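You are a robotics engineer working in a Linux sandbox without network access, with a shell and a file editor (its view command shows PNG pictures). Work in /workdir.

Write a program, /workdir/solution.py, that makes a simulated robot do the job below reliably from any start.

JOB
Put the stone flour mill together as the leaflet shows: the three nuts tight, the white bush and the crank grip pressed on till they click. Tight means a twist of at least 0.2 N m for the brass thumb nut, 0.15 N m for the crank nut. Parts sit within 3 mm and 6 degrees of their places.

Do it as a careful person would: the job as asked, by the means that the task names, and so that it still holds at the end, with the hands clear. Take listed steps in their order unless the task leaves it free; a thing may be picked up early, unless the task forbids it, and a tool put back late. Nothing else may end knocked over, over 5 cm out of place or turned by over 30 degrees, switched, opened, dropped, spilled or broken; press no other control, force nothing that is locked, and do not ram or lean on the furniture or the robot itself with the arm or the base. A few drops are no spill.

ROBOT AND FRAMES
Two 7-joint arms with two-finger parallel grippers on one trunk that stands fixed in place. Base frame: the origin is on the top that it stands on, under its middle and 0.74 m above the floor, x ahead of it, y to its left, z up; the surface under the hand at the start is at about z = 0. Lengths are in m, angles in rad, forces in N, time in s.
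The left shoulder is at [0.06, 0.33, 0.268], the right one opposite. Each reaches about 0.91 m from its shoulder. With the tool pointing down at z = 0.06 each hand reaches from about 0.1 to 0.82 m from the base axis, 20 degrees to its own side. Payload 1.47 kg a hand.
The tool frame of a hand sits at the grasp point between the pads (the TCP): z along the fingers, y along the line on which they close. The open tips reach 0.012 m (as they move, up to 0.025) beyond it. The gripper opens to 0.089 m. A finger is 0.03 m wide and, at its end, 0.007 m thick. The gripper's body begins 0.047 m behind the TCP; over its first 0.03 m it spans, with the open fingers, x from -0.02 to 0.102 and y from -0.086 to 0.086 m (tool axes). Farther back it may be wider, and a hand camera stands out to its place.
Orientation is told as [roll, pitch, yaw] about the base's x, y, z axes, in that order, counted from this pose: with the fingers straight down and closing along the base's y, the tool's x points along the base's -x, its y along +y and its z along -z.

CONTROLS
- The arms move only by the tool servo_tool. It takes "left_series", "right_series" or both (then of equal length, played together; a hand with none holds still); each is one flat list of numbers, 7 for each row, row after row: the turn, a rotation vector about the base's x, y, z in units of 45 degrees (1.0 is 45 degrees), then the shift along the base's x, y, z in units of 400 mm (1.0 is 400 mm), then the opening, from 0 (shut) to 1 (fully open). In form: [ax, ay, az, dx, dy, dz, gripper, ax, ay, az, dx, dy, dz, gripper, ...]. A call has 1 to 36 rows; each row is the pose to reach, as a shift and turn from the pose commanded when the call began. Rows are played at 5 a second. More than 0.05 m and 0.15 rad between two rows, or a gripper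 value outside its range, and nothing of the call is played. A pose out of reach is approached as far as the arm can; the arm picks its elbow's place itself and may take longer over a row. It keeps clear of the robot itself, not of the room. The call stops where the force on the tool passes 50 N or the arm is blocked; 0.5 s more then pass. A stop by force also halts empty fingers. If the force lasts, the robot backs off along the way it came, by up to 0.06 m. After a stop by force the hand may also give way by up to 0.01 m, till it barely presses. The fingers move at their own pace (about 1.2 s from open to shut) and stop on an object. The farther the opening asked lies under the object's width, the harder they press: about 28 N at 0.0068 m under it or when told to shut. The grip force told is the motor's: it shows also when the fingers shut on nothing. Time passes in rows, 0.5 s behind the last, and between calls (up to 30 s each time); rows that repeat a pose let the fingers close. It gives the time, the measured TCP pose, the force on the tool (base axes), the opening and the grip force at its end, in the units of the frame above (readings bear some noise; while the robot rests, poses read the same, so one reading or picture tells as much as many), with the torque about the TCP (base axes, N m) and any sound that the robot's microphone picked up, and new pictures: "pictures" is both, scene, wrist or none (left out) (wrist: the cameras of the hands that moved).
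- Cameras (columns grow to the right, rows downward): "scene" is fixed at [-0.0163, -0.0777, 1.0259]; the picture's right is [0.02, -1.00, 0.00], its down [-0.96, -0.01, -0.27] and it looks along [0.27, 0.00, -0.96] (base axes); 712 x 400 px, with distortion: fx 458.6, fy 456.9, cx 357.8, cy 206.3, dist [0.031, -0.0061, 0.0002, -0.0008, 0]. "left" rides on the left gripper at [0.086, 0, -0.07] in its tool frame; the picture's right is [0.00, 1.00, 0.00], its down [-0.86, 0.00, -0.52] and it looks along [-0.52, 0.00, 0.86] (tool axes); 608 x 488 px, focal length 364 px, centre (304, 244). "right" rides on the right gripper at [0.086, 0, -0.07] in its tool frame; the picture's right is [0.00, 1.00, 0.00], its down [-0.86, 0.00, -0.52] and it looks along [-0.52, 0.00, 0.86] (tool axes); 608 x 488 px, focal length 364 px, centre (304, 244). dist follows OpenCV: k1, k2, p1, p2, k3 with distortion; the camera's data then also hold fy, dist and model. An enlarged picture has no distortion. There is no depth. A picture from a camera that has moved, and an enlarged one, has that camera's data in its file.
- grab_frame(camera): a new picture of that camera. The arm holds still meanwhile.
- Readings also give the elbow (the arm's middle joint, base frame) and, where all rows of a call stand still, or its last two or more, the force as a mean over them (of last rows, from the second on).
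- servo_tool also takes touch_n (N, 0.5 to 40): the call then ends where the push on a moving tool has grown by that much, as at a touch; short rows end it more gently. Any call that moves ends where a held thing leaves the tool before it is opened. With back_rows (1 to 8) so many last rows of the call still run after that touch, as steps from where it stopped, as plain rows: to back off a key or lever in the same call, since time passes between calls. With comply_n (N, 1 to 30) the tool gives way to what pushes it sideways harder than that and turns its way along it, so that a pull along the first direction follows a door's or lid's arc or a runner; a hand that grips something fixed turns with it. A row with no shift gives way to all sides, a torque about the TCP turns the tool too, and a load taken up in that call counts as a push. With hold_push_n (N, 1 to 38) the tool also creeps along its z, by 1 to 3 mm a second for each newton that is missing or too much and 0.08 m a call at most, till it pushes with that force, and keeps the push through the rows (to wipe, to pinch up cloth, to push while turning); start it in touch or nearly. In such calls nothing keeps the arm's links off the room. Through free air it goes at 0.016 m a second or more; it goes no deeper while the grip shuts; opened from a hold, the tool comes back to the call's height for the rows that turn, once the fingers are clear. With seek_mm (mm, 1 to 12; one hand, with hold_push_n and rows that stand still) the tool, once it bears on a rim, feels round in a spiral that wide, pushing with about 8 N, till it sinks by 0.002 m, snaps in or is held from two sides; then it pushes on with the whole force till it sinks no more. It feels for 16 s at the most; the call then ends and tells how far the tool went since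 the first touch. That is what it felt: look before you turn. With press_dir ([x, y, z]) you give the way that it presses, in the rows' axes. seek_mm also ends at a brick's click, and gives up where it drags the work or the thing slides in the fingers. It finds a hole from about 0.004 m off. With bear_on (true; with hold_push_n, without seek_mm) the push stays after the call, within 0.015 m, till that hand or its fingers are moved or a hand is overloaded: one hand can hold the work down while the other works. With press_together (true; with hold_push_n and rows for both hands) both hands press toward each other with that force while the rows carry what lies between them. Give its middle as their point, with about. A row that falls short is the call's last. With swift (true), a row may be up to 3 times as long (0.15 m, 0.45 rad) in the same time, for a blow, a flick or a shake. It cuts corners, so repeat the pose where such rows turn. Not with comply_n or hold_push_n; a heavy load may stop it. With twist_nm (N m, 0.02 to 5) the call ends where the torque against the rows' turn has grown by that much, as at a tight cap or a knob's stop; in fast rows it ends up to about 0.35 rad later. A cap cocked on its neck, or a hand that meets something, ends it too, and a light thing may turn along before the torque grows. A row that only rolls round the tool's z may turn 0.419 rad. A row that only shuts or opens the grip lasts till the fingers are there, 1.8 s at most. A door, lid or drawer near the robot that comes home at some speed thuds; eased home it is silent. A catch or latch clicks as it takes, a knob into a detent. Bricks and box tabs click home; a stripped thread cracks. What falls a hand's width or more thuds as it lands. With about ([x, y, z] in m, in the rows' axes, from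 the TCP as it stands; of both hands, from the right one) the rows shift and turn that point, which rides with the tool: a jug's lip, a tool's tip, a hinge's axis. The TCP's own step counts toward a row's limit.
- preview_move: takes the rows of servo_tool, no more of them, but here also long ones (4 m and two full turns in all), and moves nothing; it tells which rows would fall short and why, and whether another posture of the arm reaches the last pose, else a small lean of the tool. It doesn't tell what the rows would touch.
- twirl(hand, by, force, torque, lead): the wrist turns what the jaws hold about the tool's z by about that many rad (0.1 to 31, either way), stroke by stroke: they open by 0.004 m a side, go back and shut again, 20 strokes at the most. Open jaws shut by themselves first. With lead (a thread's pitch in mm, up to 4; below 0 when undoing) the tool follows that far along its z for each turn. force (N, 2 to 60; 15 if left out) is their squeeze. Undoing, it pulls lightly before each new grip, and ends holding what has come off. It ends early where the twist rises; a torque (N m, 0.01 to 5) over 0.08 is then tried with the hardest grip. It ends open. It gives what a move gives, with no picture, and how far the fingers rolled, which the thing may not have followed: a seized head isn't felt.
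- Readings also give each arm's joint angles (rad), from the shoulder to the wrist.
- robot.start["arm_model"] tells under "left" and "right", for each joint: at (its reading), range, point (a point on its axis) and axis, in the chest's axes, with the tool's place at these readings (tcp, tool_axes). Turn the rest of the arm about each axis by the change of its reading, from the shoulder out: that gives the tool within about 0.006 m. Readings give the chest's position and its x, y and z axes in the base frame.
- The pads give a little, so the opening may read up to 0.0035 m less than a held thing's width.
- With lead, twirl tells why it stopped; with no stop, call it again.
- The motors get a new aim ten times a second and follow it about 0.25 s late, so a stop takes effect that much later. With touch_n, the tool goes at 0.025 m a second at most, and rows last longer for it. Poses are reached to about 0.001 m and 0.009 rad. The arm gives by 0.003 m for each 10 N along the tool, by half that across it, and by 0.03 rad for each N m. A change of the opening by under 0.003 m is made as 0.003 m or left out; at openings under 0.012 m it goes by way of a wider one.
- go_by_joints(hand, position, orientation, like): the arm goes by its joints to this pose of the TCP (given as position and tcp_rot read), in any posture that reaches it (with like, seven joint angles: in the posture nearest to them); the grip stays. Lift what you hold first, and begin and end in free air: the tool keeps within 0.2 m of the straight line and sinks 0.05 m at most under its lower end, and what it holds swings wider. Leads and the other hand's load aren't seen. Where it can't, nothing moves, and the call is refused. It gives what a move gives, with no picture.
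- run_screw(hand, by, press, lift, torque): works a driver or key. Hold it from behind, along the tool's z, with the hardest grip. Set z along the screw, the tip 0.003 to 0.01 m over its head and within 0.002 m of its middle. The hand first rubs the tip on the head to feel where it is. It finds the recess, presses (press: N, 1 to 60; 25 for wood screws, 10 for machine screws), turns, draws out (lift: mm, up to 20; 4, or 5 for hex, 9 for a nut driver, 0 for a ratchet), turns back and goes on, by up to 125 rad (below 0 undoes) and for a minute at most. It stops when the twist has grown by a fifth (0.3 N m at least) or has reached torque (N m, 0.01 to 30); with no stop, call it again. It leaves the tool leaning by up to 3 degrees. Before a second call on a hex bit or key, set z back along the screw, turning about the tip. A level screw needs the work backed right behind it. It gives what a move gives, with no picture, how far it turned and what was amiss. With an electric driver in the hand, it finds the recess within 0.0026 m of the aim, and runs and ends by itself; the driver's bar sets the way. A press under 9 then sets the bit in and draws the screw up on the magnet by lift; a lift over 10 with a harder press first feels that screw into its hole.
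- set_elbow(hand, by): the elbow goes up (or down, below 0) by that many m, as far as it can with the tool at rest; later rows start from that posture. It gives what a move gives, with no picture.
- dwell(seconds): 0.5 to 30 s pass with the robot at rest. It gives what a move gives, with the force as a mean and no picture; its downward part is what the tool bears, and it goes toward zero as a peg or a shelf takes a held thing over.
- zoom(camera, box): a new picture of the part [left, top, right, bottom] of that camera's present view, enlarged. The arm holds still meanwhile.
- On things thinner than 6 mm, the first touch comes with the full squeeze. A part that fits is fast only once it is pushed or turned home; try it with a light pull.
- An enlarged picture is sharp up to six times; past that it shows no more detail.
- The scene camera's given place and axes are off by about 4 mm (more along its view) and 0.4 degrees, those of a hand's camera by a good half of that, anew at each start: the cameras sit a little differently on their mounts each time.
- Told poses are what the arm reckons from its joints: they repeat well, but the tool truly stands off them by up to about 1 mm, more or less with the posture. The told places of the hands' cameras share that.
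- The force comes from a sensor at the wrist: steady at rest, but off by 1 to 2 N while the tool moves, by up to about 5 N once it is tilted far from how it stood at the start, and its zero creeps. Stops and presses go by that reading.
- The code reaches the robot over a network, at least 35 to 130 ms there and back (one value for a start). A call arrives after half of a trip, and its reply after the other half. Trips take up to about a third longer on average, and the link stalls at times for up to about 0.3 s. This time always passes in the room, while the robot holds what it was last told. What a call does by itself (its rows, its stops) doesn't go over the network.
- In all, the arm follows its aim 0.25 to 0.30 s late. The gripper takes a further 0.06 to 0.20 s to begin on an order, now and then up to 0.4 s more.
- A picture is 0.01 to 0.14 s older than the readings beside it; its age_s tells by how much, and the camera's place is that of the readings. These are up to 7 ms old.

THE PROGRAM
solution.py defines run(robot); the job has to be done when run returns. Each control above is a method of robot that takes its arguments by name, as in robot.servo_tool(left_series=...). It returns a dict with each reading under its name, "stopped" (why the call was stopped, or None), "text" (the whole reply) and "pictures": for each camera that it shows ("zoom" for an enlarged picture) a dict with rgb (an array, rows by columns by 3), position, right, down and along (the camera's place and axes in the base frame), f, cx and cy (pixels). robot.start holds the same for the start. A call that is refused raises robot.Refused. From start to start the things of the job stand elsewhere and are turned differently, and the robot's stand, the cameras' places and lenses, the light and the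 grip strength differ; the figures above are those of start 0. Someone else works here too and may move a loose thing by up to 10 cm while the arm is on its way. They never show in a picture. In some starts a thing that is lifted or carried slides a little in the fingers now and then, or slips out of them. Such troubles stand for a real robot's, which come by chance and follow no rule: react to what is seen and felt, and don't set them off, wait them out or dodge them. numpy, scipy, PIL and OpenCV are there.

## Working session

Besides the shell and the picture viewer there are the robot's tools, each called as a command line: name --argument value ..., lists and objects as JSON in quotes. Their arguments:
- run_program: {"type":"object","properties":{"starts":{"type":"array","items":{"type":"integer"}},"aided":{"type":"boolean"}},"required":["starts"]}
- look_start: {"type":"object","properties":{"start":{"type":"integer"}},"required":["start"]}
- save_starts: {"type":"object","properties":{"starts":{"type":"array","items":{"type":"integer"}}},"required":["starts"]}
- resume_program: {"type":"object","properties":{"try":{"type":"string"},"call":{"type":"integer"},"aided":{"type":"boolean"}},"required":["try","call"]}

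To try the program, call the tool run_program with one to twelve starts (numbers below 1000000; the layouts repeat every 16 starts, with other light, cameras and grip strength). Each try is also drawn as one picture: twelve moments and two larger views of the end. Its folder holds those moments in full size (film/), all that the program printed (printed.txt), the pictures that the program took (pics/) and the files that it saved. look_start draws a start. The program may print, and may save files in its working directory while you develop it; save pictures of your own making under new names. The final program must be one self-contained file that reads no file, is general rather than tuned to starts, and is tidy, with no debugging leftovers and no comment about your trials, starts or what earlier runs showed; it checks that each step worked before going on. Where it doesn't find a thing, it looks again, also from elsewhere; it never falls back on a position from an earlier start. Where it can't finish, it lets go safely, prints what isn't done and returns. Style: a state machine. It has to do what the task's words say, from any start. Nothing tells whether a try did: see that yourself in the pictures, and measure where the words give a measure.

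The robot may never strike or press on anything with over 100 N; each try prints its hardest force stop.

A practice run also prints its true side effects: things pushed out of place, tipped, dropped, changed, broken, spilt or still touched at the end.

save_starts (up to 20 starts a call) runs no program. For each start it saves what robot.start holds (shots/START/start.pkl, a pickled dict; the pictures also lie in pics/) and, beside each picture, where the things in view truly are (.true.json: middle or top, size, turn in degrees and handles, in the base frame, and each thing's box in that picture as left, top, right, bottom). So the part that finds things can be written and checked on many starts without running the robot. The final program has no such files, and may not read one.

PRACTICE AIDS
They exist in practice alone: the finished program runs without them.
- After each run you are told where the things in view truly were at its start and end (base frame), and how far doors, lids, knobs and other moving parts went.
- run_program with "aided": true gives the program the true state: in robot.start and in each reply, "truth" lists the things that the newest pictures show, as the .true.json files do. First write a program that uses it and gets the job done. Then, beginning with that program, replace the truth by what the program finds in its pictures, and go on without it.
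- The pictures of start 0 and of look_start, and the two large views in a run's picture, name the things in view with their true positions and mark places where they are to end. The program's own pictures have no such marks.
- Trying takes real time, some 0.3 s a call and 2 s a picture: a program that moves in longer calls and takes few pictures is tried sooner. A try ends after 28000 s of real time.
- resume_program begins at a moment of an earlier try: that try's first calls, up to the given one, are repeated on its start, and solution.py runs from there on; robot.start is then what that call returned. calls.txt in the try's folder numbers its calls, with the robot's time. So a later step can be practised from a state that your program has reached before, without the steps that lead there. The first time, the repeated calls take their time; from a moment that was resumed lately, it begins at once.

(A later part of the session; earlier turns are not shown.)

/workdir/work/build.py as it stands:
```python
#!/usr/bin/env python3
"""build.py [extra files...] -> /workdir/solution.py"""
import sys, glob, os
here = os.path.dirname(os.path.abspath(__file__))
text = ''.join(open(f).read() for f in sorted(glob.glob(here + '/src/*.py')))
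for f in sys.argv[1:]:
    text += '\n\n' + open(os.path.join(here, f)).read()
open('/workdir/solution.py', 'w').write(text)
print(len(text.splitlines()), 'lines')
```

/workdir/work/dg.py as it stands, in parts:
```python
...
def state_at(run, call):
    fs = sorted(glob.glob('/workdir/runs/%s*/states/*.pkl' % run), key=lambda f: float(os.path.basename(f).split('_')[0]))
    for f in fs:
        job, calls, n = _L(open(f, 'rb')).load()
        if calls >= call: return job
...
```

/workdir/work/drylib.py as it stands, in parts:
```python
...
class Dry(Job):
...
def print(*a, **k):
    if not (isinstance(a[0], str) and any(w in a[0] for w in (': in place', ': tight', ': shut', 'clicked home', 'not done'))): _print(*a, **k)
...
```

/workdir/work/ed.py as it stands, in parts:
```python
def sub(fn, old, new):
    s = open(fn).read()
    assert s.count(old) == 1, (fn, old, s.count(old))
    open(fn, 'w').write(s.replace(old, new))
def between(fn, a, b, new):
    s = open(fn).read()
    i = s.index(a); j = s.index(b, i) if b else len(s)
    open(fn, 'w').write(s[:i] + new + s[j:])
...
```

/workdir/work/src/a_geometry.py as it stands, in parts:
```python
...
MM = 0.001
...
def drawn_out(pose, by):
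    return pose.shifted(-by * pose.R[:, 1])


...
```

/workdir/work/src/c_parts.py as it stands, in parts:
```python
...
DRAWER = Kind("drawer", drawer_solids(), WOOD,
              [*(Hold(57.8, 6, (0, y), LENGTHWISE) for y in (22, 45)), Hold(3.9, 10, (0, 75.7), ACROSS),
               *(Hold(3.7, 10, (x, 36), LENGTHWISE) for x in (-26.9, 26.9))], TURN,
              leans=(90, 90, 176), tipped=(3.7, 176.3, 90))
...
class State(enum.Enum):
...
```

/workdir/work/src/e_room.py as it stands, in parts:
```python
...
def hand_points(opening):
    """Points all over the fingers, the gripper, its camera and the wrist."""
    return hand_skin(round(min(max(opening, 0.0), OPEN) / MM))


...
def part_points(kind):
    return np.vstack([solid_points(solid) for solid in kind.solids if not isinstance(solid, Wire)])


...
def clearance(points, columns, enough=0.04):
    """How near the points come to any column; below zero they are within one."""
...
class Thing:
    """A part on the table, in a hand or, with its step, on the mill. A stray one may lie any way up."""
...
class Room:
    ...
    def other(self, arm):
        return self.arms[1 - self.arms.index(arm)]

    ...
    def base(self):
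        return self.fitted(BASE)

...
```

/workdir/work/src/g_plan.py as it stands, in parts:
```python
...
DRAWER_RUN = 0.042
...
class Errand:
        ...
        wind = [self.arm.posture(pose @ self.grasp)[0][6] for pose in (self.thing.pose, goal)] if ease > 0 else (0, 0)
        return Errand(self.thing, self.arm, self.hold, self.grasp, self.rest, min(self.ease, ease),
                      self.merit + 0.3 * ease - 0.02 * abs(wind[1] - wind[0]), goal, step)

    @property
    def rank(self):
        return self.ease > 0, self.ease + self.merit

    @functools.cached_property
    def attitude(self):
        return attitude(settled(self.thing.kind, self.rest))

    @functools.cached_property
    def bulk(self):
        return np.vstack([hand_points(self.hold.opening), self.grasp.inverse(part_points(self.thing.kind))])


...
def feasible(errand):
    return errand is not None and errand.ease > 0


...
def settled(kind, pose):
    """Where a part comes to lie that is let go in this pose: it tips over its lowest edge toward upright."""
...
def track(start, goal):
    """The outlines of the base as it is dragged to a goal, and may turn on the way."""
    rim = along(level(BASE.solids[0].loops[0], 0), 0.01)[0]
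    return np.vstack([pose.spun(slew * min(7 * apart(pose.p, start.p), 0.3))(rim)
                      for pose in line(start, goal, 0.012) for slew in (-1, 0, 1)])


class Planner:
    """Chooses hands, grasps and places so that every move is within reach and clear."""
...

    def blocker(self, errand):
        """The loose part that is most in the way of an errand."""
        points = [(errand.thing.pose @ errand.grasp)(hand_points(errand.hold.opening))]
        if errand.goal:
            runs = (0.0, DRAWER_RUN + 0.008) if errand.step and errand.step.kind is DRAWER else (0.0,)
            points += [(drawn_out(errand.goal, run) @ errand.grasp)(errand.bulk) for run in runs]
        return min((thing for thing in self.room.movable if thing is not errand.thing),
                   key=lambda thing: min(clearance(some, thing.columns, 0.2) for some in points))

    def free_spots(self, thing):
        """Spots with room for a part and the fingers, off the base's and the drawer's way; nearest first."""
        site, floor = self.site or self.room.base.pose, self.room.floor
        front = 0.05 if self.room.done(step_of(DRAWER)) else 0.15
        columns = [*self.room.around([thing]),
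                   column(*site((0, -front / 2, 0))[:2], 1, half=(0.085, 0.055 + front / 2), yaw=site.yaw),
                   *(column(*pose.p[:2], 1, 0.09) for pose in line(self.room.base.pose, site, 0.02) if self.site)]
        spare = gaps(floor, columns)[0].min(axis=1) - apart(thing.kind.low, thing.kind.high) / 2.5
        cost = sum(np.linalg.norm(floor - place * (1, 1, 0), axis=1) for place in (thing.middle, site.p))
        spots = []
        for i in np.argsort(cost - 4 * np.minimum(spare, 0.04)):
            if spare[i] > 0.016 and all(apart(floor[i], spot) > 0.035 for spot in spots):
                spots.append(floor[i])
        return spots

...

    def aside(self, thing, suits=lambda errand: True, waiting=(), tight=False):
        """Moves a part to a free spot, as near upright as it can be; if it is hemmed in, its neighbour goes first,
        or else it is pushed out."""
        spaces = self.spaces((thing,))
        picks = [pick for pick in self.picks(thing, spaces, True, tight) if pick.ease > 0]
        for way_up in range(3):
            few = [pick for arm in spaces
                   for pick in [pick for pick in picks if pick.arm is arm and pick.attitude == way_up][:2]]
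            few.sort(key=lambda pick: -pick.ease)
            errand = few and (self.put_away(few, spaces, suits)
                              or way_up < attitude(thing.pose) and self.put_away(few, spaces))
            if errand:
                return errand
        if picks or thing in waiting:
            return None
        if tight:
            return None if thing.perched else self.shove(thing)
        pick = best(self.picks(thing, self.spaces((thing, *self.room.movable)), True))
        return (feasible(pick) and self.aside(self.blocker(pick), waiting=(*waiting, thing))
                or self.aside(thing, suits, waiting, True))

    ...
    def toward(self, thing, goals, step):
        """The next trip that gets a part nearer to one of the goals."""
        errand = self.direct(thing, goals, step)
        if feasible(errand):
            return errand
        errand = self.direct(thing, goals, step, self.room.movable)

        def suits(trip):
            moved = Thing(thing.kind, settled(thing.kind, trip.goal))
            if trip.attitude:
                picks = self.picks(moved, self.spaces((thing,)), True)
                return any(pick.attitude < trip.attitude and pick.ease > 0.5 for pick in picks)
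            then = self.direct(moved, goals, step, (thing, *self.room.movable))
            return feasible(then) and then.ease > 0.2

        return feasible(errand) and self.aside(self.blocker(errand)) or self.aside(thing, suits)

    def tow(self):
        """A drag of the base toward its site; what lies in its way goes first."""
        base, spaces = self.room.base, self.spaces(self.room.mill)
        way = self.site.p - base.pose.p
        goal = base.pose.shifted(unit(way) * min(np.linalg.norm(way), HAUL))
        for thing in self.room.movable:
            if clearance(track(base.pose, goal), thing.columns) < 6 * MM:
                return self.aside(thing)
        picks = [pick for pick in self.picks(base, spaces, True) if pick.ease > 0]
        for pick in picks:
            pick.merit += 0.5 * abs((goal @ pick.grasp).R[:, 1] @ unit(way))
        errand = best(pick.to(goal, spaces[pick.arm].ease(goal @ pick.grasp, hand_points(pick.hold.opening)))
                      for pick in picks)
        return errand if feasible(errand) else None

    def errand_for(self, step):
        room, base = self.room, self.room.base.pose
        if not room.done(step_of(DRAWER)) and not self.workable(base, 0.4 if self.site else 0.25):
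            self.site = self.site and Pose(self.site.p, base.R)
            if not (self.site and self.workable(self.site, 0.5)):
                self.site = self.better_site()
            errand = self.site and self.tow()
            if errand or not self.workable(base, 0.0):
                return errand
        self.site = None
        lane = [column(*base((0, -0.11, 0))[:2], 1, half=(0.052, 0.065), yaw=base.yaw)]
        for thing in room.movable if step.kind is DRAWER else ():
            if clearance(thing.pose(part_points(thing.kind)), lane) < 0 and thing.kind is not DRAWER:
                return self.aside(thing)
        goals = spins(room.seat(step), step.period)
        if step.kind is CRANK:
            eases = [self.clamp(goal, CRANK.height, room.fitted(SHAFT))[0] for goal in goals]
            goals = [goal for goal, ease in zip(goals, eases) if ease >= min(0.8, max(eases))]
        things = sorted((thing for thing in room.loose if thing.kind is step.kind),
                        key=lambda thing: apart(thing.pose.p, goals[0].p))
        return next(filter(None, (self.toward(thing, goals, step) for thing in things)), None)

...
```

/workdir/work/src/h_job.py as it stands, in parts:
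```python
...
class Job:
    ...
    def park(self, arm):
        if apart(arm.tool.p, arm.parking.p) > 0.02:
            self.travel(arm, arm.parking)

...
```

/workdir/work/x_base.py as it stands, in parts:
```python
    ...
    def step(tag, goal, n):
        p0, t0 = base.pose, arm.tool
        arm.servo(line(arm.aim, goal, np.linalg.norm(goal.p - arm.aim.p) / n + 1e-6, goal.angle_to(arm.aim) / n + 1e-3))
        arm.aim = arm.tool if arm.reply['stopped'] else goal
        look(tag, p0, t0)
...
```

```bash
cd /workdir/work; cat src/e_room.py; cat dry.py; cat dg.py; cat ed.py
```

```text
# ---------------------------------------------------------------- the room

def skin(box, gap):
    """Points on the faces of a box."""
    axes = [np.linspace(a, b, math.ceil((b - a) / gap) + 1) for a, b in zip(box.low, box.high)]
    points = np.array(np.meshgrid(*axes)).reshape(3, -1).T
    return points[(np.isclose(points, box.low) | np.isclose(points, box.high)).any(axis=1)]


@functools.lru_cache(maxsize=None)
def hand_skin(millimetres):
    opening = millimetres * MM
    return np.vstack([skin(box, 8 * MM) for box in fingers(opening)]
                     + [skin(box, max(12 * MM, -0.2 * box.high[2])) for box in hand_body(opening)])


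def hand_points(opening):
    """Points all over the fingers, the gripper, its camera and the wrist."""
    return hand_skin(round(min(max(opening, 0.0), OPEN) / MM))


def swept_points(opening):
    """The same for a hand that turns all the way round."""
    points = hand_points(opening)
    return np.vstack([points[i % 7::7] @ about_z(i * TURN / 16) for i in range(16)])


@functools.lru_cache(maxsize=None)
def solid_points(solid):
    if isinstance(solid, Lathe):
        return np.vstack([solid.at + level(arc(r, count=17), z) for r, z in solid.profile])
    sides = zip(solid.loops[0], np.roll(solid.loops[0], -1, axis=0))
    loop = np.vstack([np.linspace(a, b, math.ceil(apart(a, b) / (6 * MM)), endpoint=False) for a, b in sides])
    heights = np.linspace(solid.low[2], solid.high[2], 2 + int((solid.high[2] - solid.low[2]) / 0.015))
    return np.vstack([level(loop, z) for z in heights])


@functools.lru_cache(maxsize=None)
def part_points(kind):
    return np.vstack([solid_points(solid) for solid in kind.solids if not isinstance(solid, Wire)])


def column(x, y, top, radius=0.0, half=None, yaw=0.0):
    """An upright obstacle: a round one, or an oblong one of these half sizes."""
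    return (x, y, math.cos(yaw), math.sin(yaw), *(half or (0.0, 0.0)), radius, top)


def columns_of(solids, pose):
    for solid in solids:
        middle, half = pose((solid.low + solid.high) / 2), (solid.high - solid.low) / 2
        top = middle[2] + np.abs(pose.R[2]) @ half
        if isinstance(solid, Lathe) and abs(pose.R[2, 2]) > 0.95:
            yield column(*middle[:2], top, half[0])
        elif not isinstance(solid, Wire):
            level_axis = np.abs(pose.R[2]).argmin()
            yaw = math.atan2(pose.R[1, level_axis], pose.R[0, level_axis])
            yield column(*middle[:2], top, half=tuple((np.abs(about_z(-yaw) @ pose.R) @ half)[:2]), yaw=yaw)


def gaps(points, columns):
    """For each point and column, how far the point is beside it and how far above it."""
    x, y, c, s, a, b, radius, top = np.asarray(columns, np.float32).T
    points = np.asarray(points, np.float32)
    dx, dy = points[:, :1] - x, points[:, 1:2] - y
    u, v = np.abs(c * dx + s * dy) - a, np.abs(c * dy - s * dx) - b
    beside = np.hypot(np.maximum(u, 0), np.maximum(v, 0)) + np.minimum(np.maximum(u, v), 0) - radius
    return beside, points[:, 2:] - top


def clearance(points, columns, enough=0.04):
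    """How near the points come to any column; below zero they are within one."""
    low, high = points.min(axis=0), points.max(axis=0)
    beside, above = gaps([(*(low + high)[:2] / 2, low[2])], columns)
    near = (beside[0] < apart(low, high) / 2 + enough) & (above[0] < enough)
    if not near.any():
        return enough
    columns = np.asarray(columns)[near]
    beside, above = gaps(points[points[:, 2] < columns[:, 7].max() + enough], columns)
    gap = np.hypot(np.maximum(beside, 0), np.maximum(above, 0)) + np.minimum(np.maximum(beside, above), 0)
    return min(float(gap.min()), enough)


TRUNK = [column(0, 0, 0.05, 0.058), column(-0.022, 0, 0.118, half=(0.1, 0.03)), column(-0.03, 0, 1.0, 0.045)]


def foot_of(arm):
    return column(*arm.shoulder[:2], 0.34, 0.066)


@dataclass(eq=False)
class Thing:
    """A part on the table, in a hand or, with its step, on the mill. A stray one may lie any way up."""
    kind: Kind
    pose: Pose
    step: Step = None
    fast: bool = False
    stray: bool = False

    @property
    def middle(self):
        return self.pose(self.kind.middle)

    @property
    def corners(self):
        return self.pose(self.kind.corners)

    @property
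    def top(self):
        return self.corners[:, 2].max()

    @property
    def foot(self):
        return self.pose(part_points(self.kind))[:, 2].min()

    @property
    def perched(self):
        """Whether it lies on the mill rather than on the table."""
        return self.foot > 0.03

    @property
    def period(self):
        """The turn about the vertical after which it looks the same; none if it always does."""
        return self.kind.period if abs(self.pose.R[2, 2]) > 0.9 else TURN

    @property
    def outline(self):
        """Points round the ground that it covers."""
        hull = cv2.convexHull(np.float32(self.pose(part_points(self.kind))[:, :2]))
        return along(level(hull[:, 0].astype(float), 0), 4 * MM)[0]

    @property
    def columns(self):
        return list(columns_of(self.kind.solids, self.pose))


class Room:
    """What is known to stand within the arms' reach, the clutter that was there from the start, the spots seen to be
    table, the poses that an arm failed to get to, and the parts that were not where they were thought to be."""

    def __init__(self, arms):
        self.arms = arms
        self.things, self.clutter, self.foreign, self.holders, self.denied, self.doubts = [], [], [], [], [], []
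        self.floor = np.zeros((0, 3))

    def other(self, arm):
        return self.arms[1 - self.arms.index(arm)]

    @property
    def mill(self):
        return [thing for thing in self.things if thing.step or thing.kind is BASE]

    @property
    def loose(self):
        return [thing for thing in self.things if not thing.step and thing.kind is not BASE]

    @property
    def movable(self):
        """The loose parts that can be put aside; the shaft only stands in its holder."""
        return [thing for thing in self.loose if thing.kind is not SHAFT or thing.pose.lean > 0.5]

    @property
    def base(self):
        return self.fitted(BASE)

    def fitted(self, kind):
        return next(thing for thing in self.mill if thing.kind is kind)

    @property
    def fixed(self):
        """What is not to be moved, as columns."""
        return [*TRUNK, *self.clutter, *(holder.columns[0] for holder in self.holders)]

    def around(self, things):
        """Everything else that stands on the table, as columns."""
        return [*self.fixed, *map(foot_of, self.arms),
                *(piece for other in self.things if other not in things for piece in other.columns)]

    @property
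    def missing(self):
        kit = collections.Counter([BASE] + [step.kind for step in LEAFLET])
        return list((kit - collections.Counter(thing.kind for thing in self.things)).elements())

    def add(self, things, shots):
        for thing in things:
            if thing.kind is BASE:
                thing.pose = lettered_way(thing, shots)
            elif thing.kind is HOLDER:
                self.holders, thing = [thing], Thing(SHAFT, thing.pose.raised(5 * MM))
            self.things.append(thing)

    def done(self, step):
        return next((thing for thing in self.things if thing.step is step), None)

    def seat(self, step, mate=None):
        """Where a step's part comes to rest, going by the part it ends on or by another mate."""
        frame = self.fitted(mate or step.onto).pose
        home = flat(*frame(step.at * (1, 1, 0))[:2], step.at[2], frame.yaw)
        return drawn_out(home, step.proud) if step.kind is DRAWER else home.raised(step.proud)

    def move_mill(self, pose):
        before, after = (flat(*each.p[:2], yaw=each.yaw) for each in (self.base.pose, pose))
        for thing in self.mill:
            thing.pose = after @ before.inverse @ thing.pose

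    def bodies(self, around):
        """The parts that may hide some of this one."""
        return [(thing.kind.solids, thing.pose) for thing in self.things
                if around.kind.solids[0] not in thing.kind.solids and apart(thing.middle, around.middle) < 0.2]


class Space:
    """What one arm has to keep clear of, with the other arm parked or at a given pose."""

    def __init__(self, room, arm, without=(), other_tool=None):
        self.room, self.arm, other = room, arm, room.other(arm)
        tool, links = other.frames(other.posture(other_tool or other.parking)[0])
        columns = [*room.fixed, foot_of(other), *columns_of(fingers(0.05) + hand_body(0.05), tool),
                   *(column(x, y, z + LINK_RADIUS, LINK_RADIUS) for x, y, z in links),
                   *(piece for thing in room.things if thing not in without for piece in thing.columns)]
        self.for_links, self.for_hand = np.array(columns), np.array(columns + [foot_of(arm)])
        self.housing = other.shoulder + (0.025, 0, 0)

    def leeway(self, tool):
        """How far the hand is from the zone that the robot keeps free round the other shoulder."""
        return min(apart(point, self.housing) - radius + np.interp(point[2], (0.13, 0.25, 0.4), (0.04, 0.0, -0.02))
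                   for point, radius in zip(tool([(0, 0, 0), (0, 0, -0.06), (0, 0, -WRIST), MOUNT.p]), (0.17, 0.18, 0.16, 0.145)))

    def lifted(self, pose, height):
        """A pose raised to a height and moved over till the arm gets there; the more so once moves have failed."""
        pose, margin = pose.raised(max(0.0, height - pose.p[2])), 0.012 * min(1 + len(self.room.denied), 4)
        for _ in range(3):
            away = unit((pose.p - self.housing) * (1, 1, 0))
            pose = self.arm.within_reach(pose.shifted(away * 1.2 * max(margin - self.leeway(pose), 0.0)))
        return pose

    def gap(self, tool, links, points):
        return min(clearance(tool(points), self.for_hand), clearance(links, self.for_links, 0.1) - LINK_RADIUS,
                   self.leeway(tool) + 0.012)

    def comfort(self, tool):
        """How far the arm is from its limits at a pose: above zero it gets there, from one on with room to spare."""
        joints, reach = self.arm.posture(tool)
        wrist = tool((0.0, 0.0, -WRIST))
        if any(arm is self.arm and apart(pose.p, tool.p) < 0.02 and pose.angle_to(tool) < 0.3
               for arm, pose in self.room.denied):
            return -1.0
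        return min((2.75 - max(abs(joints[4]), abs(joints[6]))) / 0.6, (3.15 - joints[3]) / 0.1, (reach - 0.008) / 0.04,
                   (joints[5] - 0.05 - 0.3 * min(abs(joints[4]), 1)) / 0.15, self.leeway(tool) / 0.03,
                   *((apart(wrist, arm.shoulder) - 0.185) / 0.04 for arm in self.room.arms))

    def ease(self, tool, points, rise=0.06):
        """Like comfort, for a hand that comes down to a pose and has to pass what stands there."""
        comfort = min(self.comfort(tool), self.comfort(tool.raised(rise)))
        if comfort < 0:
            return comfort
        links = self.arm.frames(self.arm.posture(tool)[0])[1]
        over_table = tool(points[points[:, 2] < -0.03])[:, 2].min()
        room = (min(self.gap(tool, links, points), over_table) - 3 * MM) / 0.012
        return min(comfort, room, 1.0) + 0.04 * (min(comfort, 3) + min(room, 3)) * (room > 0)

    def passage(self, start, goal, points, margin):
        """The stops (pose and joints) within a clear swing between two postures, close enough to follow it;
        None if it isn't clear. The margin is a function of the tool's place."""
        frames = self.arm.swing(start, goal)
        if any(self.gap(tool, links, points) < margin(tool.p) or tool(points)[:, 2].min() < 0.02 for tool, links in frames):
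            return None
        places = np.array([tool.p for tool, _ in frames])
        bulge = np.linalg.norm(places - np.linspace(places[0], places[-1], len(places)), axis=1).max()
        sag = min(places[0, 2], places[-1, 2]) - places[:, 2].min()
        legs = math.ceil(math.sqrt(max(bulge / 0.16, sag / 0.035, 1.0)))
        return [(self.arm.frames(joints)[0], joints) for joints in np.linspace(start, goal, legs + 1)[1:-1]]

    def ways(self, goal):
        """The stops of ways to above a goal: straight across and ever higher, and then with a detour."""
        arm = self.arm

        def ends(height):
            return [self.lifted(pose, height) for pose in (arm.aim, goal)]

        yield from map(ends, np.arange(0.06, 0.42, 0.02))
        for height in (0.3, 0.38, 0.2):
            (first, last), detours = ends(height), []
            for out, bearing, end in itertools.product((0.33, 0.45), np.arange(-1.6, 1.7, 0.4), (first, last)):
                stop = hand_pose(arm.shoulder * (1, 1, 0) + about_z(bearing) @ (out, 0, height), 0.0)
                detours.append(arm.wound(stop, arm.posture(end)[0][6]))
            detours.sort(key=lambda stop: apart(stop.p, first.p) + apart(stop.p, last.p))
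            yield from ([first, stop, last] for stop in detours if self.comfort(stop) > 0)

    def route(self, goal, points):
        """The pose to rise to and the stops to swing through, on a way with room to spare or else a narrow one."""
        arm = self.arm
        here, plain = min(self.gap(*arm.frames(arm.joints), points), 0.005), arm.posture(arm.tool)[0]
        for margin in (lambda place: 0.018, lambda place: min(0.005, here - 2 * MM + 0.1 * apart(place, arm.tool.p)),
                       lambda place: min(here, 0.0) - 3 * MM):
            for stops in self.ways(goal):
                postures, swings = [arm.posture(stop)[0] for stop in stops], []
                postures[0] = arm.joints + wrap(postures[0] - plain)
                for start, end, stop in zip(postures, postures[1:], stops[1:]):
                    between = self.passage(start, end, points, margin)
                    if between is None:
                        break
                    swings += [*between, (stop, end)]
                else:
                    return stops[0], swings
        return None
from drylib import *
for s in map(int, sys.argv[1].split(',')):
    rb = Kin(s); job = Dry(rb); job.trips = 0; job.room = saved_room(s, job.arms); job.planner = Planner(job.room); t0 = time.time()
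    print('layout', s)
    try: job.run()
    except Exception: traceback.print_exc(file=sys.stdout)
    print('   => finished', job.step is None and not job.worn_out, 'trips', job.trips, 'sim %.0f calls %d cpu %.0f' % (rb.t, rb.calls, time.time() - t0), flush=True)
from why import *
import sys, pickle
class _L(pickle.Unpickler):
    def persistent_load(self, key):
        if key == 'robot': return None
        return LEAFLET[int(key[5:])] if key.startswith('step:') else globals().get(key[7:], Job)
def state_at(run, call):
    fs = sorted(glob.glob('/workdir/runs/%s*/states/*.pkl' % run), key=lambda f: float(os.path.basename(f).split('_')[0]))
    for f in fs:
        job, calls, n = _L(open(f, 'rb')).load()
        if calls >= call: return job
def show(job, thing, n=8):
    sp = job.planner.spaces((thing,)); print('thing', thing.kind.name, thing.middle, 'axis', thing.pose.R[:, 2], 'base', job.room.base.pose.p)
    picks = job.planner.picks(thing, sp, True)
    print(len(picks), 'picks', sum(p.ease > 0 for p in picks), 'feasible')
    for p in picks[:n]:
        t = thing.pose @ p.grasp
        print('  ', p.arm.side, 'lean %.2f ease %.2f' % (math.pi - t.lean, p.ease), 'rest %.2f' % p.rest.lean, 'leeway %.3f' % sp[p.arm].leeway(t), why(sp[p.arm], t, hand_points(p.hold.opening)))
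if __name__ == '__main__':
    for run, call, kind in (('035_start76', 439, LID), ('035_start77', 362, NUT), ('035_start78', 455, CRANK)):
        job = state_at(run, call)
        for thing in job.room.loose:
            if thing.kind is kind: show(job, thing)
def sub(fn, old, new):
    s = open(fn).read()
    assert s.count(old) == 1, (fn, old, s.count(old))
    open(fn, 'w').write(s.replace(old, new))
def between(fn, a, b, new):
    s = open(fn).read()
    i = s.index(a); j = s.index(b, i) if b else len(s)
    open(fn, 'w').write(s[:i] + new + s[j:])
A, B, C, D, E, F, G, H = ('/workdir/work/src/%s.py' % n for n in 'a_geometry b_vision c_parts d_arm e_room f_find g_plan h_job'.split())
```

```bash
cd /workdir/work; sed -n 275,398p src/h_job.py; cat drylib.py; cat why.py
```

```text
            if Space(self.room, arm).ease(station, hand_points(OPEN), 0.0) > 0:
                self.travel(arm, station)
                if not arm.load and arm.opening < OPEN:
                    arm.set_opening(OPEN)
                pictures.append((arm.picture(), arm.tool, np.vstack([each.spine for each in self.arms])))
        return arm.shots(pictures)

    # -- the states

    def survey(self):
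        room, sought = self.room, self.sought
        room.clutter = UNKNOWN_TABLE
        order = sorted(self.arms, key=lambda arm: arm is not self.planner.busy)
        albums = [self.photograph(arm) for arm in order]
        shots, held = albums[0] + albums[1], [arm.load for arm in self.arms]
        for thing in room.loose:
            if thing is sought or (thing not in held and seen_through(thing, shots)):
                room.things.remove(thing)
        if sought and sought.kind is BASE:
            find_mill(room, shots)
        found = find_parts(room, shots, SURE, self.surveys > 0)
        if not self.surveys:
            for arm, album, tilt in zip(order, albums, camera_tilts(albums, found)):
                arm.mount = arm.mount @ tilt
                for shot in album:
                    shot.view.pose = shot.view.pose @ tilt
        room.add(found, shots)
        for least in (LIKELY, FAINT)[:1 + (self.surveys > 0)]:
            room.add(find_parts(room, shots, least, self.surveys > 0), shots)
        map_room(room, shots)
        self.sought, self.map_in_doubt, self.surveys = None, False, self.surveys + 1
        if room.missing:
            self.note_setback("not found: " + ", ".join(kind.name for kind in room.missing), 3)
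            return State.LEAVE if self.worn_out else State.SURVEY
        return State.ALIGN if any(held) else State.CHOOSE

    def search(self):
        self.note_setback(f"the {self.sought.kind.name} is not where it was")
        self.room.doubts.append(Thing(self.sought.kind, self.sought.pose))
        return State.RECOVER if self.worn_out else State.SURVEY

    def choose(self):
        for self.step in LEAFLET:
            thing = self.room.done(self.step)
            if thing and (thing.fast or not self.step.fasten):
                continue
            self.rounds[self.step] += 1
            if self.worn_out:
                return State.LEAVE
            if self.map_in_doubt:
                return State.SURVEY
            if thing:
                return self.step.fasten
            self.errand = self.planner.errand_for(self.step)
            if not self.errand:
                self.note_setback("found no way to bring it", 3)
                return State.SURVEY
            return State.LOCATE
        self.step = None
        return State.LEAVE if self.worn_out else State.FINISH

    def locate(self):
        errand = self.errand
        arm, thing, before = errand.arm, errand.thing, errand.thing.pose
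        self.take_over(arm)
        if arm.opening > errand.hold.opening + 5 * MM:
            arm.set_opening(errand.hold.opening)
        self.travel(arm, hover_over(thing.pose @ errand.grasp, thing))
        if thing.kind is SHAFT and attitude(thing.pose) == 0 and thing.pose.p[2] > 2.5 * MM:
            self.sight_lean(arm, thing)
        alike = (-0.35, 0.35) if thing.kind is RUNNER else (math.pi,) * (thing.period == TURN and thing.kind is not BASE)
        if (thing.stray and not self.identify(arm, thing)) or not self.sight(arm, thing, 12 * MM, (0.0, *alike)):
            self.sought = thing
            return State.SEARCH
        moved = apart(before(thing.kind.middle), thing.middle) > 5 * MM or before.angle_to(thing.pose) > 0.1
        return State.CHOOSE if moved else State.GRASP

    def grasp(self):
        errand = self.errand
        arm, thing, hold = errand.arm, errand.thing, errand.hold
        self.descend(arm, thing.pose @ errand.grasp, hold.opening)
        if hold is PUSHER:
            return State.SHOVE
        self.sought = thing
        arm.shut_on(None if hold.loose else hold.width)
        self.sought = None
        if thing.kind is BASE:
            return State.DRAG
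        view = arm.close_view(thing.corners, 8 * MM)
        fit = self.measure(thing, thing.pose, view, 2 * MM)
        arm.load, arm.in_hand = thing, arm.tool.inverse @ (fit.pose if fit.seen else thing.pose)
        self.first_sight = self.measure_load(arm, view, arm.in_hand)
        if not arm.move(arm.aim.raised(0.035), 0.012):
            raise Trouble("it did not come along")
        arm.retreat = None
        return State.ALIGN if errand.step else State.SET_DOWN

    def set_down(self):
        errand = self.errand
        arm, thing, goal = errand.arm, errand.thing, errand.goal
        self.travel(arm, goal.raised(0.03) @ arm.in_hand.inverse)
        legs = [(goal.raised(0.01), 5 * MM)] * self.mind_load(arm) + [(goal.raised(-0.006), 1.2 * MM)]
        arm.play(path(arm.aim, [(pose @ arm.in_hand.inverse, step) for pose, step in legs]), touch_n=5)
        thing.pose = goal
        self.let_go(arm, thing, errand.hold.opening)
        thing.pose, thing.stray = settled(thing.kind, goal), self.setbacks[self.step] > 0
        if self.sight(arm, thing, 6 * MM + apart(thing.pose.p, goal.p) / 3) or self.worn_out:
            return State.CHOOSE
        self.sought = thing
        return State.SEARCH

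    def shove(self):
        errand, arm, before = self.errand, self.errand.arm, self.errand.arm.tool.p
        arm.move(errand.goal @ errand.grasp, 4 * MM, touch_n=30 if errand.thing.kind is BASE else 6)
        shift = arm.tool.p - before
        arm.move(arm.aim.shifted(6 * MM * unit(errand.thing.pose.p - errand.goal.p)))
        return self.after_sliding(shift * (1, 1, 0))

    def drag(self):
        arm, before = self.errand.arm, self.errand.arm.tool.p
        arm.haul(self.errand.goal.p - self.room.base.pose.p)
        return self.after_sliding((arm.tool.p - before) * (1, 1, 0))

    def after_sliding(self, shift):
from why import *
import sys, traceback
class Dry(Job):
    def sight(self, arm, thing, search, turns=()): return True
    def sight_twice(self, arm, thing): pass
    def sight_crank(self, arm, thing): return True
    def identify(self, arm, thing): thing.stray = False
    def mind_load(self, arm): return True
    def measure(self, thing, guess, view, search): return Fit(guess, 1.0, 100)
    @staticmethod
    def measure_load(arm, view, guess, search=0.0): return Fit(guess, 1.0, 100)
    @staticmethod
    def run_down(arm, nut): arm.wind_to(0.0)
    def survey(self):
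        if self.surveys: print('   RESURVEY'); self.setbacks[self.step] += 99; return State.LEAVE
        self.surveys = 1
        self.room.clutter, clutter = UNKNOWN_TABLE, self.room.clutter
        for arm in self.arms: self.photograph(arm)
        self.room.clutter = clutter
        return State.CHOOSE
    def choose(self):
        t0 = time.process_time(); r = super().choose(); e = self.errand; dt = time.process_time() - t0
        if r is State.SURVEY and VERBOSE:
            for thing in [t for t in self.room.loose if t.kind is self.step.kind]:
                sp = self.planner.spaces((thing,)); print('   thing at', thing.middle, 'axis', thing.pose.R[:, 2], 'base', self.room.base.pose.p)
                for p in self.planner.picks(thing, sp, True)[:8]:
                    t = thing.pose @ p.grasp
                    print('     ', p.arm.side, 'lean %.2f ease %.2f' % (math.pi - t.lean, p.ease), why(sp[p.arm], t, hand_points(p.hold.opening)))
        if r is State.LOCATE:
            tool = e.thing.pose @ e.grasp
            if not e.step or e.ease < 0.5 or dt > 5:
                print('  ', self.step.kind.name + ':', e.thing.kind.name, e.arm.side, 'from', e.thing.middle[:2].round(2), 'to', 'SEAT' if e.step else (e.goal.p[:2].round(2), round(math.degrees(e.goal.yaw))), 'ease %.2f' % e.ease, 'w %.0f' % (e.hold.width / MM), 'lean %.2f' % (math.pi - tool.lean), 'cpu %.0f' % dt, flush=True)
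            if e.ease < 0.5 and VERBOSE:
                sp = Space(self.room, e.arm, (e.thing,))
                print('        pick ', why(sp, tool, hand_points(e.hold.opening)))
                print('        place', why(sp, e.goal.raised(0.01 if e.step else 0) @ e.grasp, hand_points(e.hold.opening)))
            self.trips += 1
        return r
    def insert(self):
        self.clicks_before = self.clicks; e = self.errand; e.arm.move(self.goal(self.step.onto) @ e.arm.in_hand.inverse); return State.CHECK
    def travel(self, arm, goal):
        try: super().travel(arm, goal)
        except Trouble:
            print('   NO ROUTE', arm.side, arm.aim.p, '->', goal.p, 'load', arm.load and arm.load.kind.name, 'comfort %.2f' % Space(self.room, arm).comfort(goal), sys._getframe(1).f_code.co_name); raise
Arm.shots = lambda self, p: print('   shots', len(p)) if len(p) < 8 else None
Arm.close_view = lambda self, *a: None
Arm.twirl = lambda self, *a: True
def _lean(self, *a): self.clicks += 1
Arm.lean = _lean
def _shut_on(self, width): self.set_opening(width); self.clicks += 1
Arm.shut_on = _shut_on
VERBOSE = "-v" in sys.argv
_print = print
def print(*a, **k):
    if not (isinstance(a[0], str) and any(w in a[0] for w in (': in place', ': tight', ': shut', 'clicked home', 'not done'))): _print(*a, **k)
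Job.note_setback.__globals__['print'] = print
Dry.sight_lean = lambda *a: None
from fake import *
def why(space, tool, points, rise=0.06):
    arm = space.arm; out = {}
    for tag, t in (('', tool), ('^', tool.raised(rise))):
        j, reach = arm.posture(t); w = t((0, 0, -WRIST))
        out['q5' + tag] = (2.75 - abs(j[4])) / 0.6; out['q7' + tag] = (2.75 - abs(j[6])) / 0.6; out['q6' + tag] = (j[5] - 0.05 - 0.3 * min(abs(j[4]), 1)) / 0.15; out['q4' + tag] = (3.15 - j[3]) / 0.1; out['reach' + tag] = (reach - 0.008) / 0.04
        for a in space.room.arms: out['wrist' + a.side[0] + tag] = (apart(w, a.shoulder) - 0.185) / 0.04
    links = arm.frames(arm.posture(tool)[0])[1]
    out['table'] = (tool(points[points[:, 2] < -0.03])[:, 2].min() - 3 * MM) / 0.012
    for tag, pts, cols, r in (('hand', tool(points), space.for_hand, 0), ('links', links, space.for_links, LINK_RADIUS)):
        beside, above = gaps(pts, cols)
        gap = np.hypot(np.maximum(beside, 0), np.maximum(above, 0)) + np.minimum(np.maximum(beside, above), 0) - r
        i, k = np.unravel_index(gap.argmin(), gap.shape)
        out['%s(pt %s col %s top %.2f)' % (tag, (tool.inverse(pts[i]) / MM).round() if tag == 'hand' else pts[i].round(2), cols[k][:2].round(2), cols[k][7])] = (gap.min() - 3 * MM) / 0.012
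    return ' '.join('%s=%.2f' % kv for kv in sorted(out.items(), key=lambda kv: kv[1])[:2])
```

```bash
cd /workdir/work; cp -r src old/src16; cat > e58.py <<'EOF'
from ed import *
sub(G, '''    @functools.cached_property
    def attitude(self):''', '''    @property
    def outcome(self):
        """The part as it will lie at its goal on the table."""
        return Thing(self.thing.kind, settled(self.thing.kind, self.goal))

    @functools.cached_property
    def attitude(self):''')
between(G, '    def blocker(self, errand):', '    def free_spots(', '''    def make_way(self, thing, gap, waiting=()):
        """Moves a part to a spot where it leaves a wider gap; that is given as a function of a part."""
        least = max(gap(thing) + 5 * MM, 0.012)
        return self.aside(thing, lambda trip: gap(trip.outcome) > least, waiting)

    def unblock(self, errand, waiting=()):
        """Moves the loose part that is most in the way of an errand."""
        points = [(errand.thing.pose @ errand.grasp)(hand_points(errand.hold.opening))]
        if errand.goal:
            runs = (0.0, DRAWER_RUN + 0.008) if errand.step and errand.step.kind is DRAWER else (0.0,)
            points += [(drawn_out(errand.goal, run) @ errand.grasp)(errand.bulk) for run in runs]

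        def gap(thing):
            return min(clearance(some, thing.columns, 0.2) for some in points)

        return self.make_way(min((thing for thing in self.room.movable if thing is not errand.thing), key=gap), gap, waiting)

    def clear_lane(self, points, things):
        """The parts that lie on these points of the table, each with the trip that gets it off them."""
        def gap(thing):
            return clearance(points, thing.columns)

        return (self.make_way(thing, gap) for thing in things if gap(thing) < 6 * MM)

''')
sub(G, "def aside(self, thing, suits=lambda errand: True, waiting=(), tight=False):", "def aside(self, thing, suits, waiting=(), tight=False):")
sub(G, '''        return (feasible(pick) and self.aside(self.blocker(pick), waiting=(*waiting, thing))
                or self.aside(thing, suits, waiting, True))''', '''        return feasible(pick) and self.unblock(pick, (*waiting, thing)) or self.aside(thing, suits, waiting, True)''')
sub(G, "            moved = Thing(thing.kind, settled(thing.kind, trip.goal))\n", "            moved = trip.outcome\n")
sub(G, "feasible(errand) and self.aside(self.blocker(errand)) or", "feasible(errand) and self.unblock(errand) or")
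between(G, '    def clear_lane(', '    def free_spots(', '')
sub(G, '''        for thing in self.room.movable:
            if clearance(track(base.pose, goal), thing.columns) < 6 * MM:
                return self.aside(thing)
''', '''        outlines = track(base.pose, goal)
        for thing in self.room.movable:
            if clearance(outlines, thing.columns) < 6 * MM:
                return self.make_way(thing, lambda other: clearance(outlines, other.columns))
''')
sub(G, '''            if clearance(thing.pose(part_points(thing.kind)), lane) < 0 and thing.kind is not DRAWER:
                return self.aside(thing)
''', '''            if clearance(thing.outline, lane) < 0 and thing.kind is not DRAWER:
                return self.make_way(thing, lambda other: clearance(other.outline, lane))
''')
EOF
python3 e58.py; python3 build.py; cat fake.py | head -30; grep -n "call" ../runs/043_start155/log.txt | sed -n 20,50p | cut -c1-150
```

```text
2821 lines
from sv import *
class Kin:
    """Kinematic stand-in: plays rows perfectly."""
    class Refused(Exception): pass
    def __init__(self, s):
        self.start = start(s); self.state = dict(self.start); self.t = 0.0; self.calls = 0
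        self.arms = {side: Arm(self, side) for side in SIDES}; self.widths = None; self.log = []
    def put(self, side, pose, width=None, joints=None):
        a = self.arms[side]; j, reach = a.posture(pose)
        if joints is not None: j = np.array(joints)
        elif abs(self.state[side + '_joint angles'][2]) > 0.01:
            j0 = np.array(self.state[side + '_joint angles'])
            def miss(q): t = a.frames(q)[0]; return np.r_[t.p - pose.p, turn_of(t.R @ pose.R.T), 0.003 * (q - j0)]
            j = least_squares(miss, j0).x
        if joints is None and np.abs(j - self.state[side + '_joint angles'])[6] > 6: print('      ?? wind jump')
        if reach < 0 or abs(j[6]) > 3.0: print('      ?? limit', side, pose.p, j, reach)
        self.state[side + '_position'] = pose.p; self.state[side + '_tcp_rot'] = Rotation.from_matrix(pose.R @ DOWN).as_euler('xyz')
        self.state[side + '_joint angles'] = j
        if width is not None: self.state[side + '_gripper_width'] = width
    def reply(self, **more):
        self.calls += 1
        return {**self.state, 't': self.t, 'stopped': None, **more}
    def servo_tool(self, left_series=None, right_series=None, **o):
        side = 'left' if left_series else 'right'; rows = np.reshape(left_series or right_series, (-1, 7))
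        pose = tool_of(self.state, side); last = rows[-1]
        prev = np.zeros(7)
        for r in rows:
            assert np.linalg.norm(r[3:6] - prev[3:6]) * 0.4 <= 0.0501, 'long row'
            prev = r
        self.t += 0.2 * len(rows) + 0.7; assert len(rows) <= 36
73:GRASP  [call 67 t 142 real 230]
74:DRAG  [call 69 t 148 real 236]
82:[call 73 t 156] 
83:CHOOSE  [call 73 t 156 real 246]
85:LOCATE  [call 73 t 156 real 246]
88:GRASP  [call 75 t 159 real 250]
89:DRAG  [call 77 t 165 real 255]
97:[call 81 t 173] 
98:CHOOSE  [call 81 t 173 real 265]
100:LOCATE  [call 81 t 173 real 266]
102:GRASP  [call 84 t 177 real 271]
108:RECOVER  [call 94 t 194 real 294]
109:SEARCH  [call 95 t 195 real 296]
111:SURVEY  [call 95 t 195 real 296]
133:[call 130 t 246] 
134:CHOOSE  [call 130 t 246 real 364]
136:LOCATE  [call 130 t 246 real 365]
138:GRASP  [call 134 t 263 real 377]
142:SET_DOWN  [call 138 t 270 real 385]
146:[call 145 t 282] 
147:CHOOSE  [call 145 t 282 real 405]
149:LOCATE  [call 145 t 282 real 405]
153:[call 148 t 284] 
154:CHOOSE  [call 148 t 284 real 409]
156:LOCATE  [call 148 t 284 real 409]
158:GRASP  [call 150 t 286 real 411]
162:ALIGN  [call 154 t 292 real 418]
166:INSERT  [call 159 t 297 real 426]
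169:    !! call 162 servo_tool {'stopped in row 3 (left hand)': 'it sank and bears again, or is held from two sides; the commanded pose is now the mea
173:CHECK  [call 163 t 308 real 439]
176:[call 165 t 310] 
```

```bash
cd /workdir/work; cat dry3.py | head -30; cat > dry4.py <<'EOF'
from drylib import *
import dg
run, call = sys.argv[1], int(sys.argv[2])
old = dg.state_at(run, call)
s = int(run.split('start')[1]) % 16
rb = Kin(s); job = Dry(rb); job.trips = 0
room = old.room; room.arms = job.arms; room.denied = []
job.room = room; job.planner = Planner(room); job.surveys = 1; job.planner.site = old.planner.site
for a in job.arms: job.park(a)
t0 = time.time()
try: job.run(State.CHOOSE)
except Exception: traceback.print_exc(file=sys.stdout)
print('   => finished', job.step is None and not job.worn_out, 'trips', job.trips, 'cpu %.0f' % (time.time() - t0), flush=True)
EOF
time python3 dry4.py 043_start155 165 2>&1 | tail -40
```

```text
"""Monte Carlo of dropped parts: planning only. dry3.py layouts seed mode(wall|path) [kinds] [-v]"""
from drylib import *
from dg import show
args = [a for a in sys.argv[1:] if a != '-v']; mode = args[2]; only = args[3].split(',') if len(args) > 3 else None
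tally = collections.Counter()
for s in map(int, args[0].split(',')):
    for n, step in enumerate(LEAFLET):
        if n in (6, 10) or only and step.kind.name not in only: continue
        rng = np.random.default_rng([int(args[1]), s, n])
        rb = Kin(s); job = Dry(rb); job.room = room = saved_room(s, job.arms); job.planner = planner = Planner(room)
        if not planner.workable(room.base.pose, 0.1):
            room.move_mill(planner.better_site())
        for earlier in LEAFLET[:n]:
            t = next(t for t in room.loose if t.kind is earlier.kind); t.pose = room.base.pose @ Pose(earlier.at); t.step = earlier
            if earlier.kind is CRANK: t.pose = max(spins(t.pose, SIXTH), key=lambda g: planner.clamp(g, CRANK.height, t, room.fitted(SHAFT))[0])
        thing = next(t for t in room.loose if t.kind is step.kind); home = thing.middle * (1, 1, 0)
        others = room.fixed + [c for t in room.things if t is not thing for c in t.columns] + [foot_of(a) for a in job.arms]
        lean = rng.choice(step.kind.leans if step.kind is not SHAFT else step.kind.leans[1:])
        for _ in range(3000):
            at = room.base.pose.p + rng.uniform(-0.15, 0.15, 3) * (1, 1, 0) if mode == 'wall' else home + max(rng.uniform(-0.5, 0.8), 0) * (room.base.pose.p - home) + rng.normal(size=3) * (0.04, 0.04, 0)
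            trial = Thing(thing.kind, resting(thing.kind, about_z(rng.uniform(0, TURN)) @ turned((0, lean, 0))).shifted(at))
            pts = trial.pose(part_points(trial.kind))
            if clearance(pts, others) > 0 and (mode != 'wall' or clearance(pts, room.base.columns) < 0.015): break
        thing.pose = trial.pose; first = Thing(thing.kind, thing.pose); log = []; t0 = time.process_time(); result = 'worn'; worst = 0
        for _ in range(9):
            t1 = time.process_time(); e = planner.errand_for(step); worst = max(worst, time.process_time() - t1)
            if not e: result = 'NO WAY'; break
            if e.step: result = 'ok'; break
            log.append('%s%s %.0f>%.0f e%.1f' % (e.arm.side[0], 'SHOVE' * (e.hold is PUSHER) if e.thing is thing else '(' + e.thing.kind.name + ')', math.degrees(e.thing.pose.lean), math.degrees(e.rest.lean), e.ease))
            if e.thing.kind is BASE: room.move_mill(e.goal)
   drawer: brass nut left from [ 0.18 -0.01] to (array([ 0.1 , -0.09]), 0) ease 1.10 w 25 lean 0.00 cpu 1
   drawer: hopper left from [0.26 0.11] to (array([ 0.38, -0.01]), -30) ease 1.17 w 60 lean 0.00 cpu 1
   drawer: crank nut left from [0.25 0.02] to (array([ 0.3 , -0.17]), 30) ease 1.14 w 27 lean 0.00 cpu 1
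   drawer: hopper left from [ 0.38 -0.01] to (array([ 0.39, -0.04]), -30) ease 1.17 w 60 lean 0.00 cpu 1
   runner stone: runner stone left from [0.17 0.26] to (array([0.18, 0.18]), -30) ease 1.14 w 48 lean 0.60 cpu 0
   runner stone: runner stone right from [0.18 0.18] to SEAT ease 0.24 w 48 lean 0.00 cpu 0
   pillar: pillar right from [ 0.22 -0.29] to (array([ 0.23, -0.2 ]), 30) ease 1.17 w 18 lean 0.40 cpu 1
   crank nut: crank nut right from [ 0.3  -0.17] to (array([ 0.28, -0.2 ]), 90) ease 0.40 w 27 lean 0.60 cpu 1
   crank nut: crank nut right from [ 0.28 -0.2 ] to SEAT ease 0.27 w 27 lean 0.00 cpu 0
   crank grip: crank grip left from [0.25 0.32] to (array([ 0.28, -0.28]), -150) ease 0.51 w 25 lean 0.60 cpu 1
   => finished True trips 26 cpu 19
real	0m19.792s
user	0m19.451s
sys	0m0.335s
```

```bash
cd /workdir/work; cat dry2.py; grep -n "def saved_room" -A22 sv.py fake.py | cut -c1-200; sed -n 30,60p dry3.py
```

```text
"""Flips: each part in each guise at its place; counts trips till it can be fitted directly."""
from drylib import *
from dg import show
rng = np.random.default_rng(int(sys.argv[2]))
class Done(Exception): pass
class Flip(Dry):
    def choose(self):
        self.rounds[self.step] += 1
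        if self.worn_out or self.rounds[self.step] > 8: raise Done('worn')
        t0 = time.process_time()
        self.errand = e = self.planner.toward(self.thing, spins(self.room.seat(self.step, BASE), self.step.period), self.step)
        self.cpu = max(self.cpu, time.process_time() - t0)
        if not e:
            if VERBOSE: show(self, self.thing, 5)
            raise Done('NO WAY')
        if e.step: raise Done('ok')
        self.log.append('%s%s %.0f>%.0f e%.1f' % (e.arm.side[0], '' if e.thing is self.thing else '(' + e.thing.kind.name + ')', math.degrees(e.thing.pose.lean), math.degrees(e.rest.lean), e.ease))
        return State.LOCATE
for s in map(int, sys.argv[1].split(',')):
    for step in LEAFLET:
        if len(step.kind.leans) < 2 or step is LEAFLET[6] or step is LEAFLET[10]: continue
        rb = Kin(s); job = Flip(rb); job.room = room = saved_room(s, job.arms); job.planner = Planner(room); job.log = []; job.cpu = 0
        if not job.planner.workable(room.base.pose, 0.1): break
        for earlier in LEAFLET[:LEAFLET.index(step)]:
            t = next(t for t in room.loose if t.kind is earlier.kind); t.pose = room.base.pose @ Pose(earlier.at * (earlier.kind is not GRIP)); t.step = earlier
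        thing = job.thing = next(t for t in room.loose if t.kind is step.kind); job.step = step
        lean = rng.choice(step.kind.leans[1:])
        for _ in range(50):
            at = thing.middle * (1, 1, 0) + rng.normal(size=3) * (0.03, 0.03, 0)
            trial = Thing(thing.kind, resting(thing.kind, about_z(rng.uniform(0, TURN)) @ turned((0, lean, 0))).shifted(at))
            if clearance(trial.pose(part_points(trial.kind)), room.fixed + [c for t in room.things if t is not thing for c in t.columns] + [foot_of(a) for a in job.arms]) > 0.003: break
        thing.pose = trial.pose
        for a in job.arms: job.travel(a, a.parking)
        try: job.run(State.CHOOSE)
        except Done as d: print(s, '%-12s' % step.kind.name, at[:2].round(2), d, job.log, 'cpu %.0f' % job.cpu, flush=True)
sv.py:78:def saved_room(s, arms):
sv.py-79-    fn = f'/workdir/work/cache/room{s}.pkl'
sv.py-80-    if not os.path.exists(fn):
sv.py-81-        r = room_of(s); pickle.dump(([(t.kind.name, t.pose.p, t.pose.R) for t in r.things], r.clutter, r.holder, r.floor), open(fn, 'wb'))
sv.py-82-    things, clutter, holder, floor = load(fn); room = Room(arms)
sv.py-83-    room.things, room.clutter, room.floor = [Thing(KINDS[n], Pose(p, R)) for n, p, R in things], clutter, floor
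sv.py-84-    room.holders = [Thing(HOLDER, flat(c[0], c[1], 0, math.atan2(c[3], c[2]))) for c in holder]
sv.py-85-    return room
            if e.thing.kind is BASE: room.move_mill(e.goal)
            else: e.thing.pose = settled(e.thing.kind, e.goal)
        tally[result] += 1
        if result != 'ok' or worst > 20:
            print(s, '%-12s' % step.kind.name, first.middle[:2].round(3), 'lean %.0f' % math.degrees(lean), 'base', room.base.pose.p[:2].round(2), result, log, 'cpu %.0f' % worst, flush=True)
            if VERBOSE:
                show(job, thing, 2); sp = planner.spaces((thing,)); pts = hand_points(PUSHER.opening); around = room.around([thing]); o = thing.outline; now = clearance(o, around); C = []
                for b in np.arange(36) * TURN / 36:
                    sh = 0.05 * about_z(b)[:, 0]
                    if min(clearance(o + k * sh, around) for k in np.arange(1, 0, -0.16)) > min(now, 3 * MM) - 1.5 * MM:
                        for t in pushes(thing, unit(sh)):
                            for a in sp:
                                if sp[a].comfort(t) > 0: C.append((sp[a].ease(t, pts), math.degrees(b), a, t))
                print('   now %.1f' % (now / MM), 'base yaw %.0f' % math.degrees(room.base.pose.yaw), 'in base', (room.base.pose.inverse(thing.middle) / MM).round(), 'ways', sorted({round(c[1]) for c in C}))
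                for e, b, a, t in sorted(C, key=lambda c: -c[0])[:3]: print('   push %.0f' % b, a.side, 'lean %.1f' % (math.pi - t.lean), why(sp[a], t, pts))
print(tally)
```

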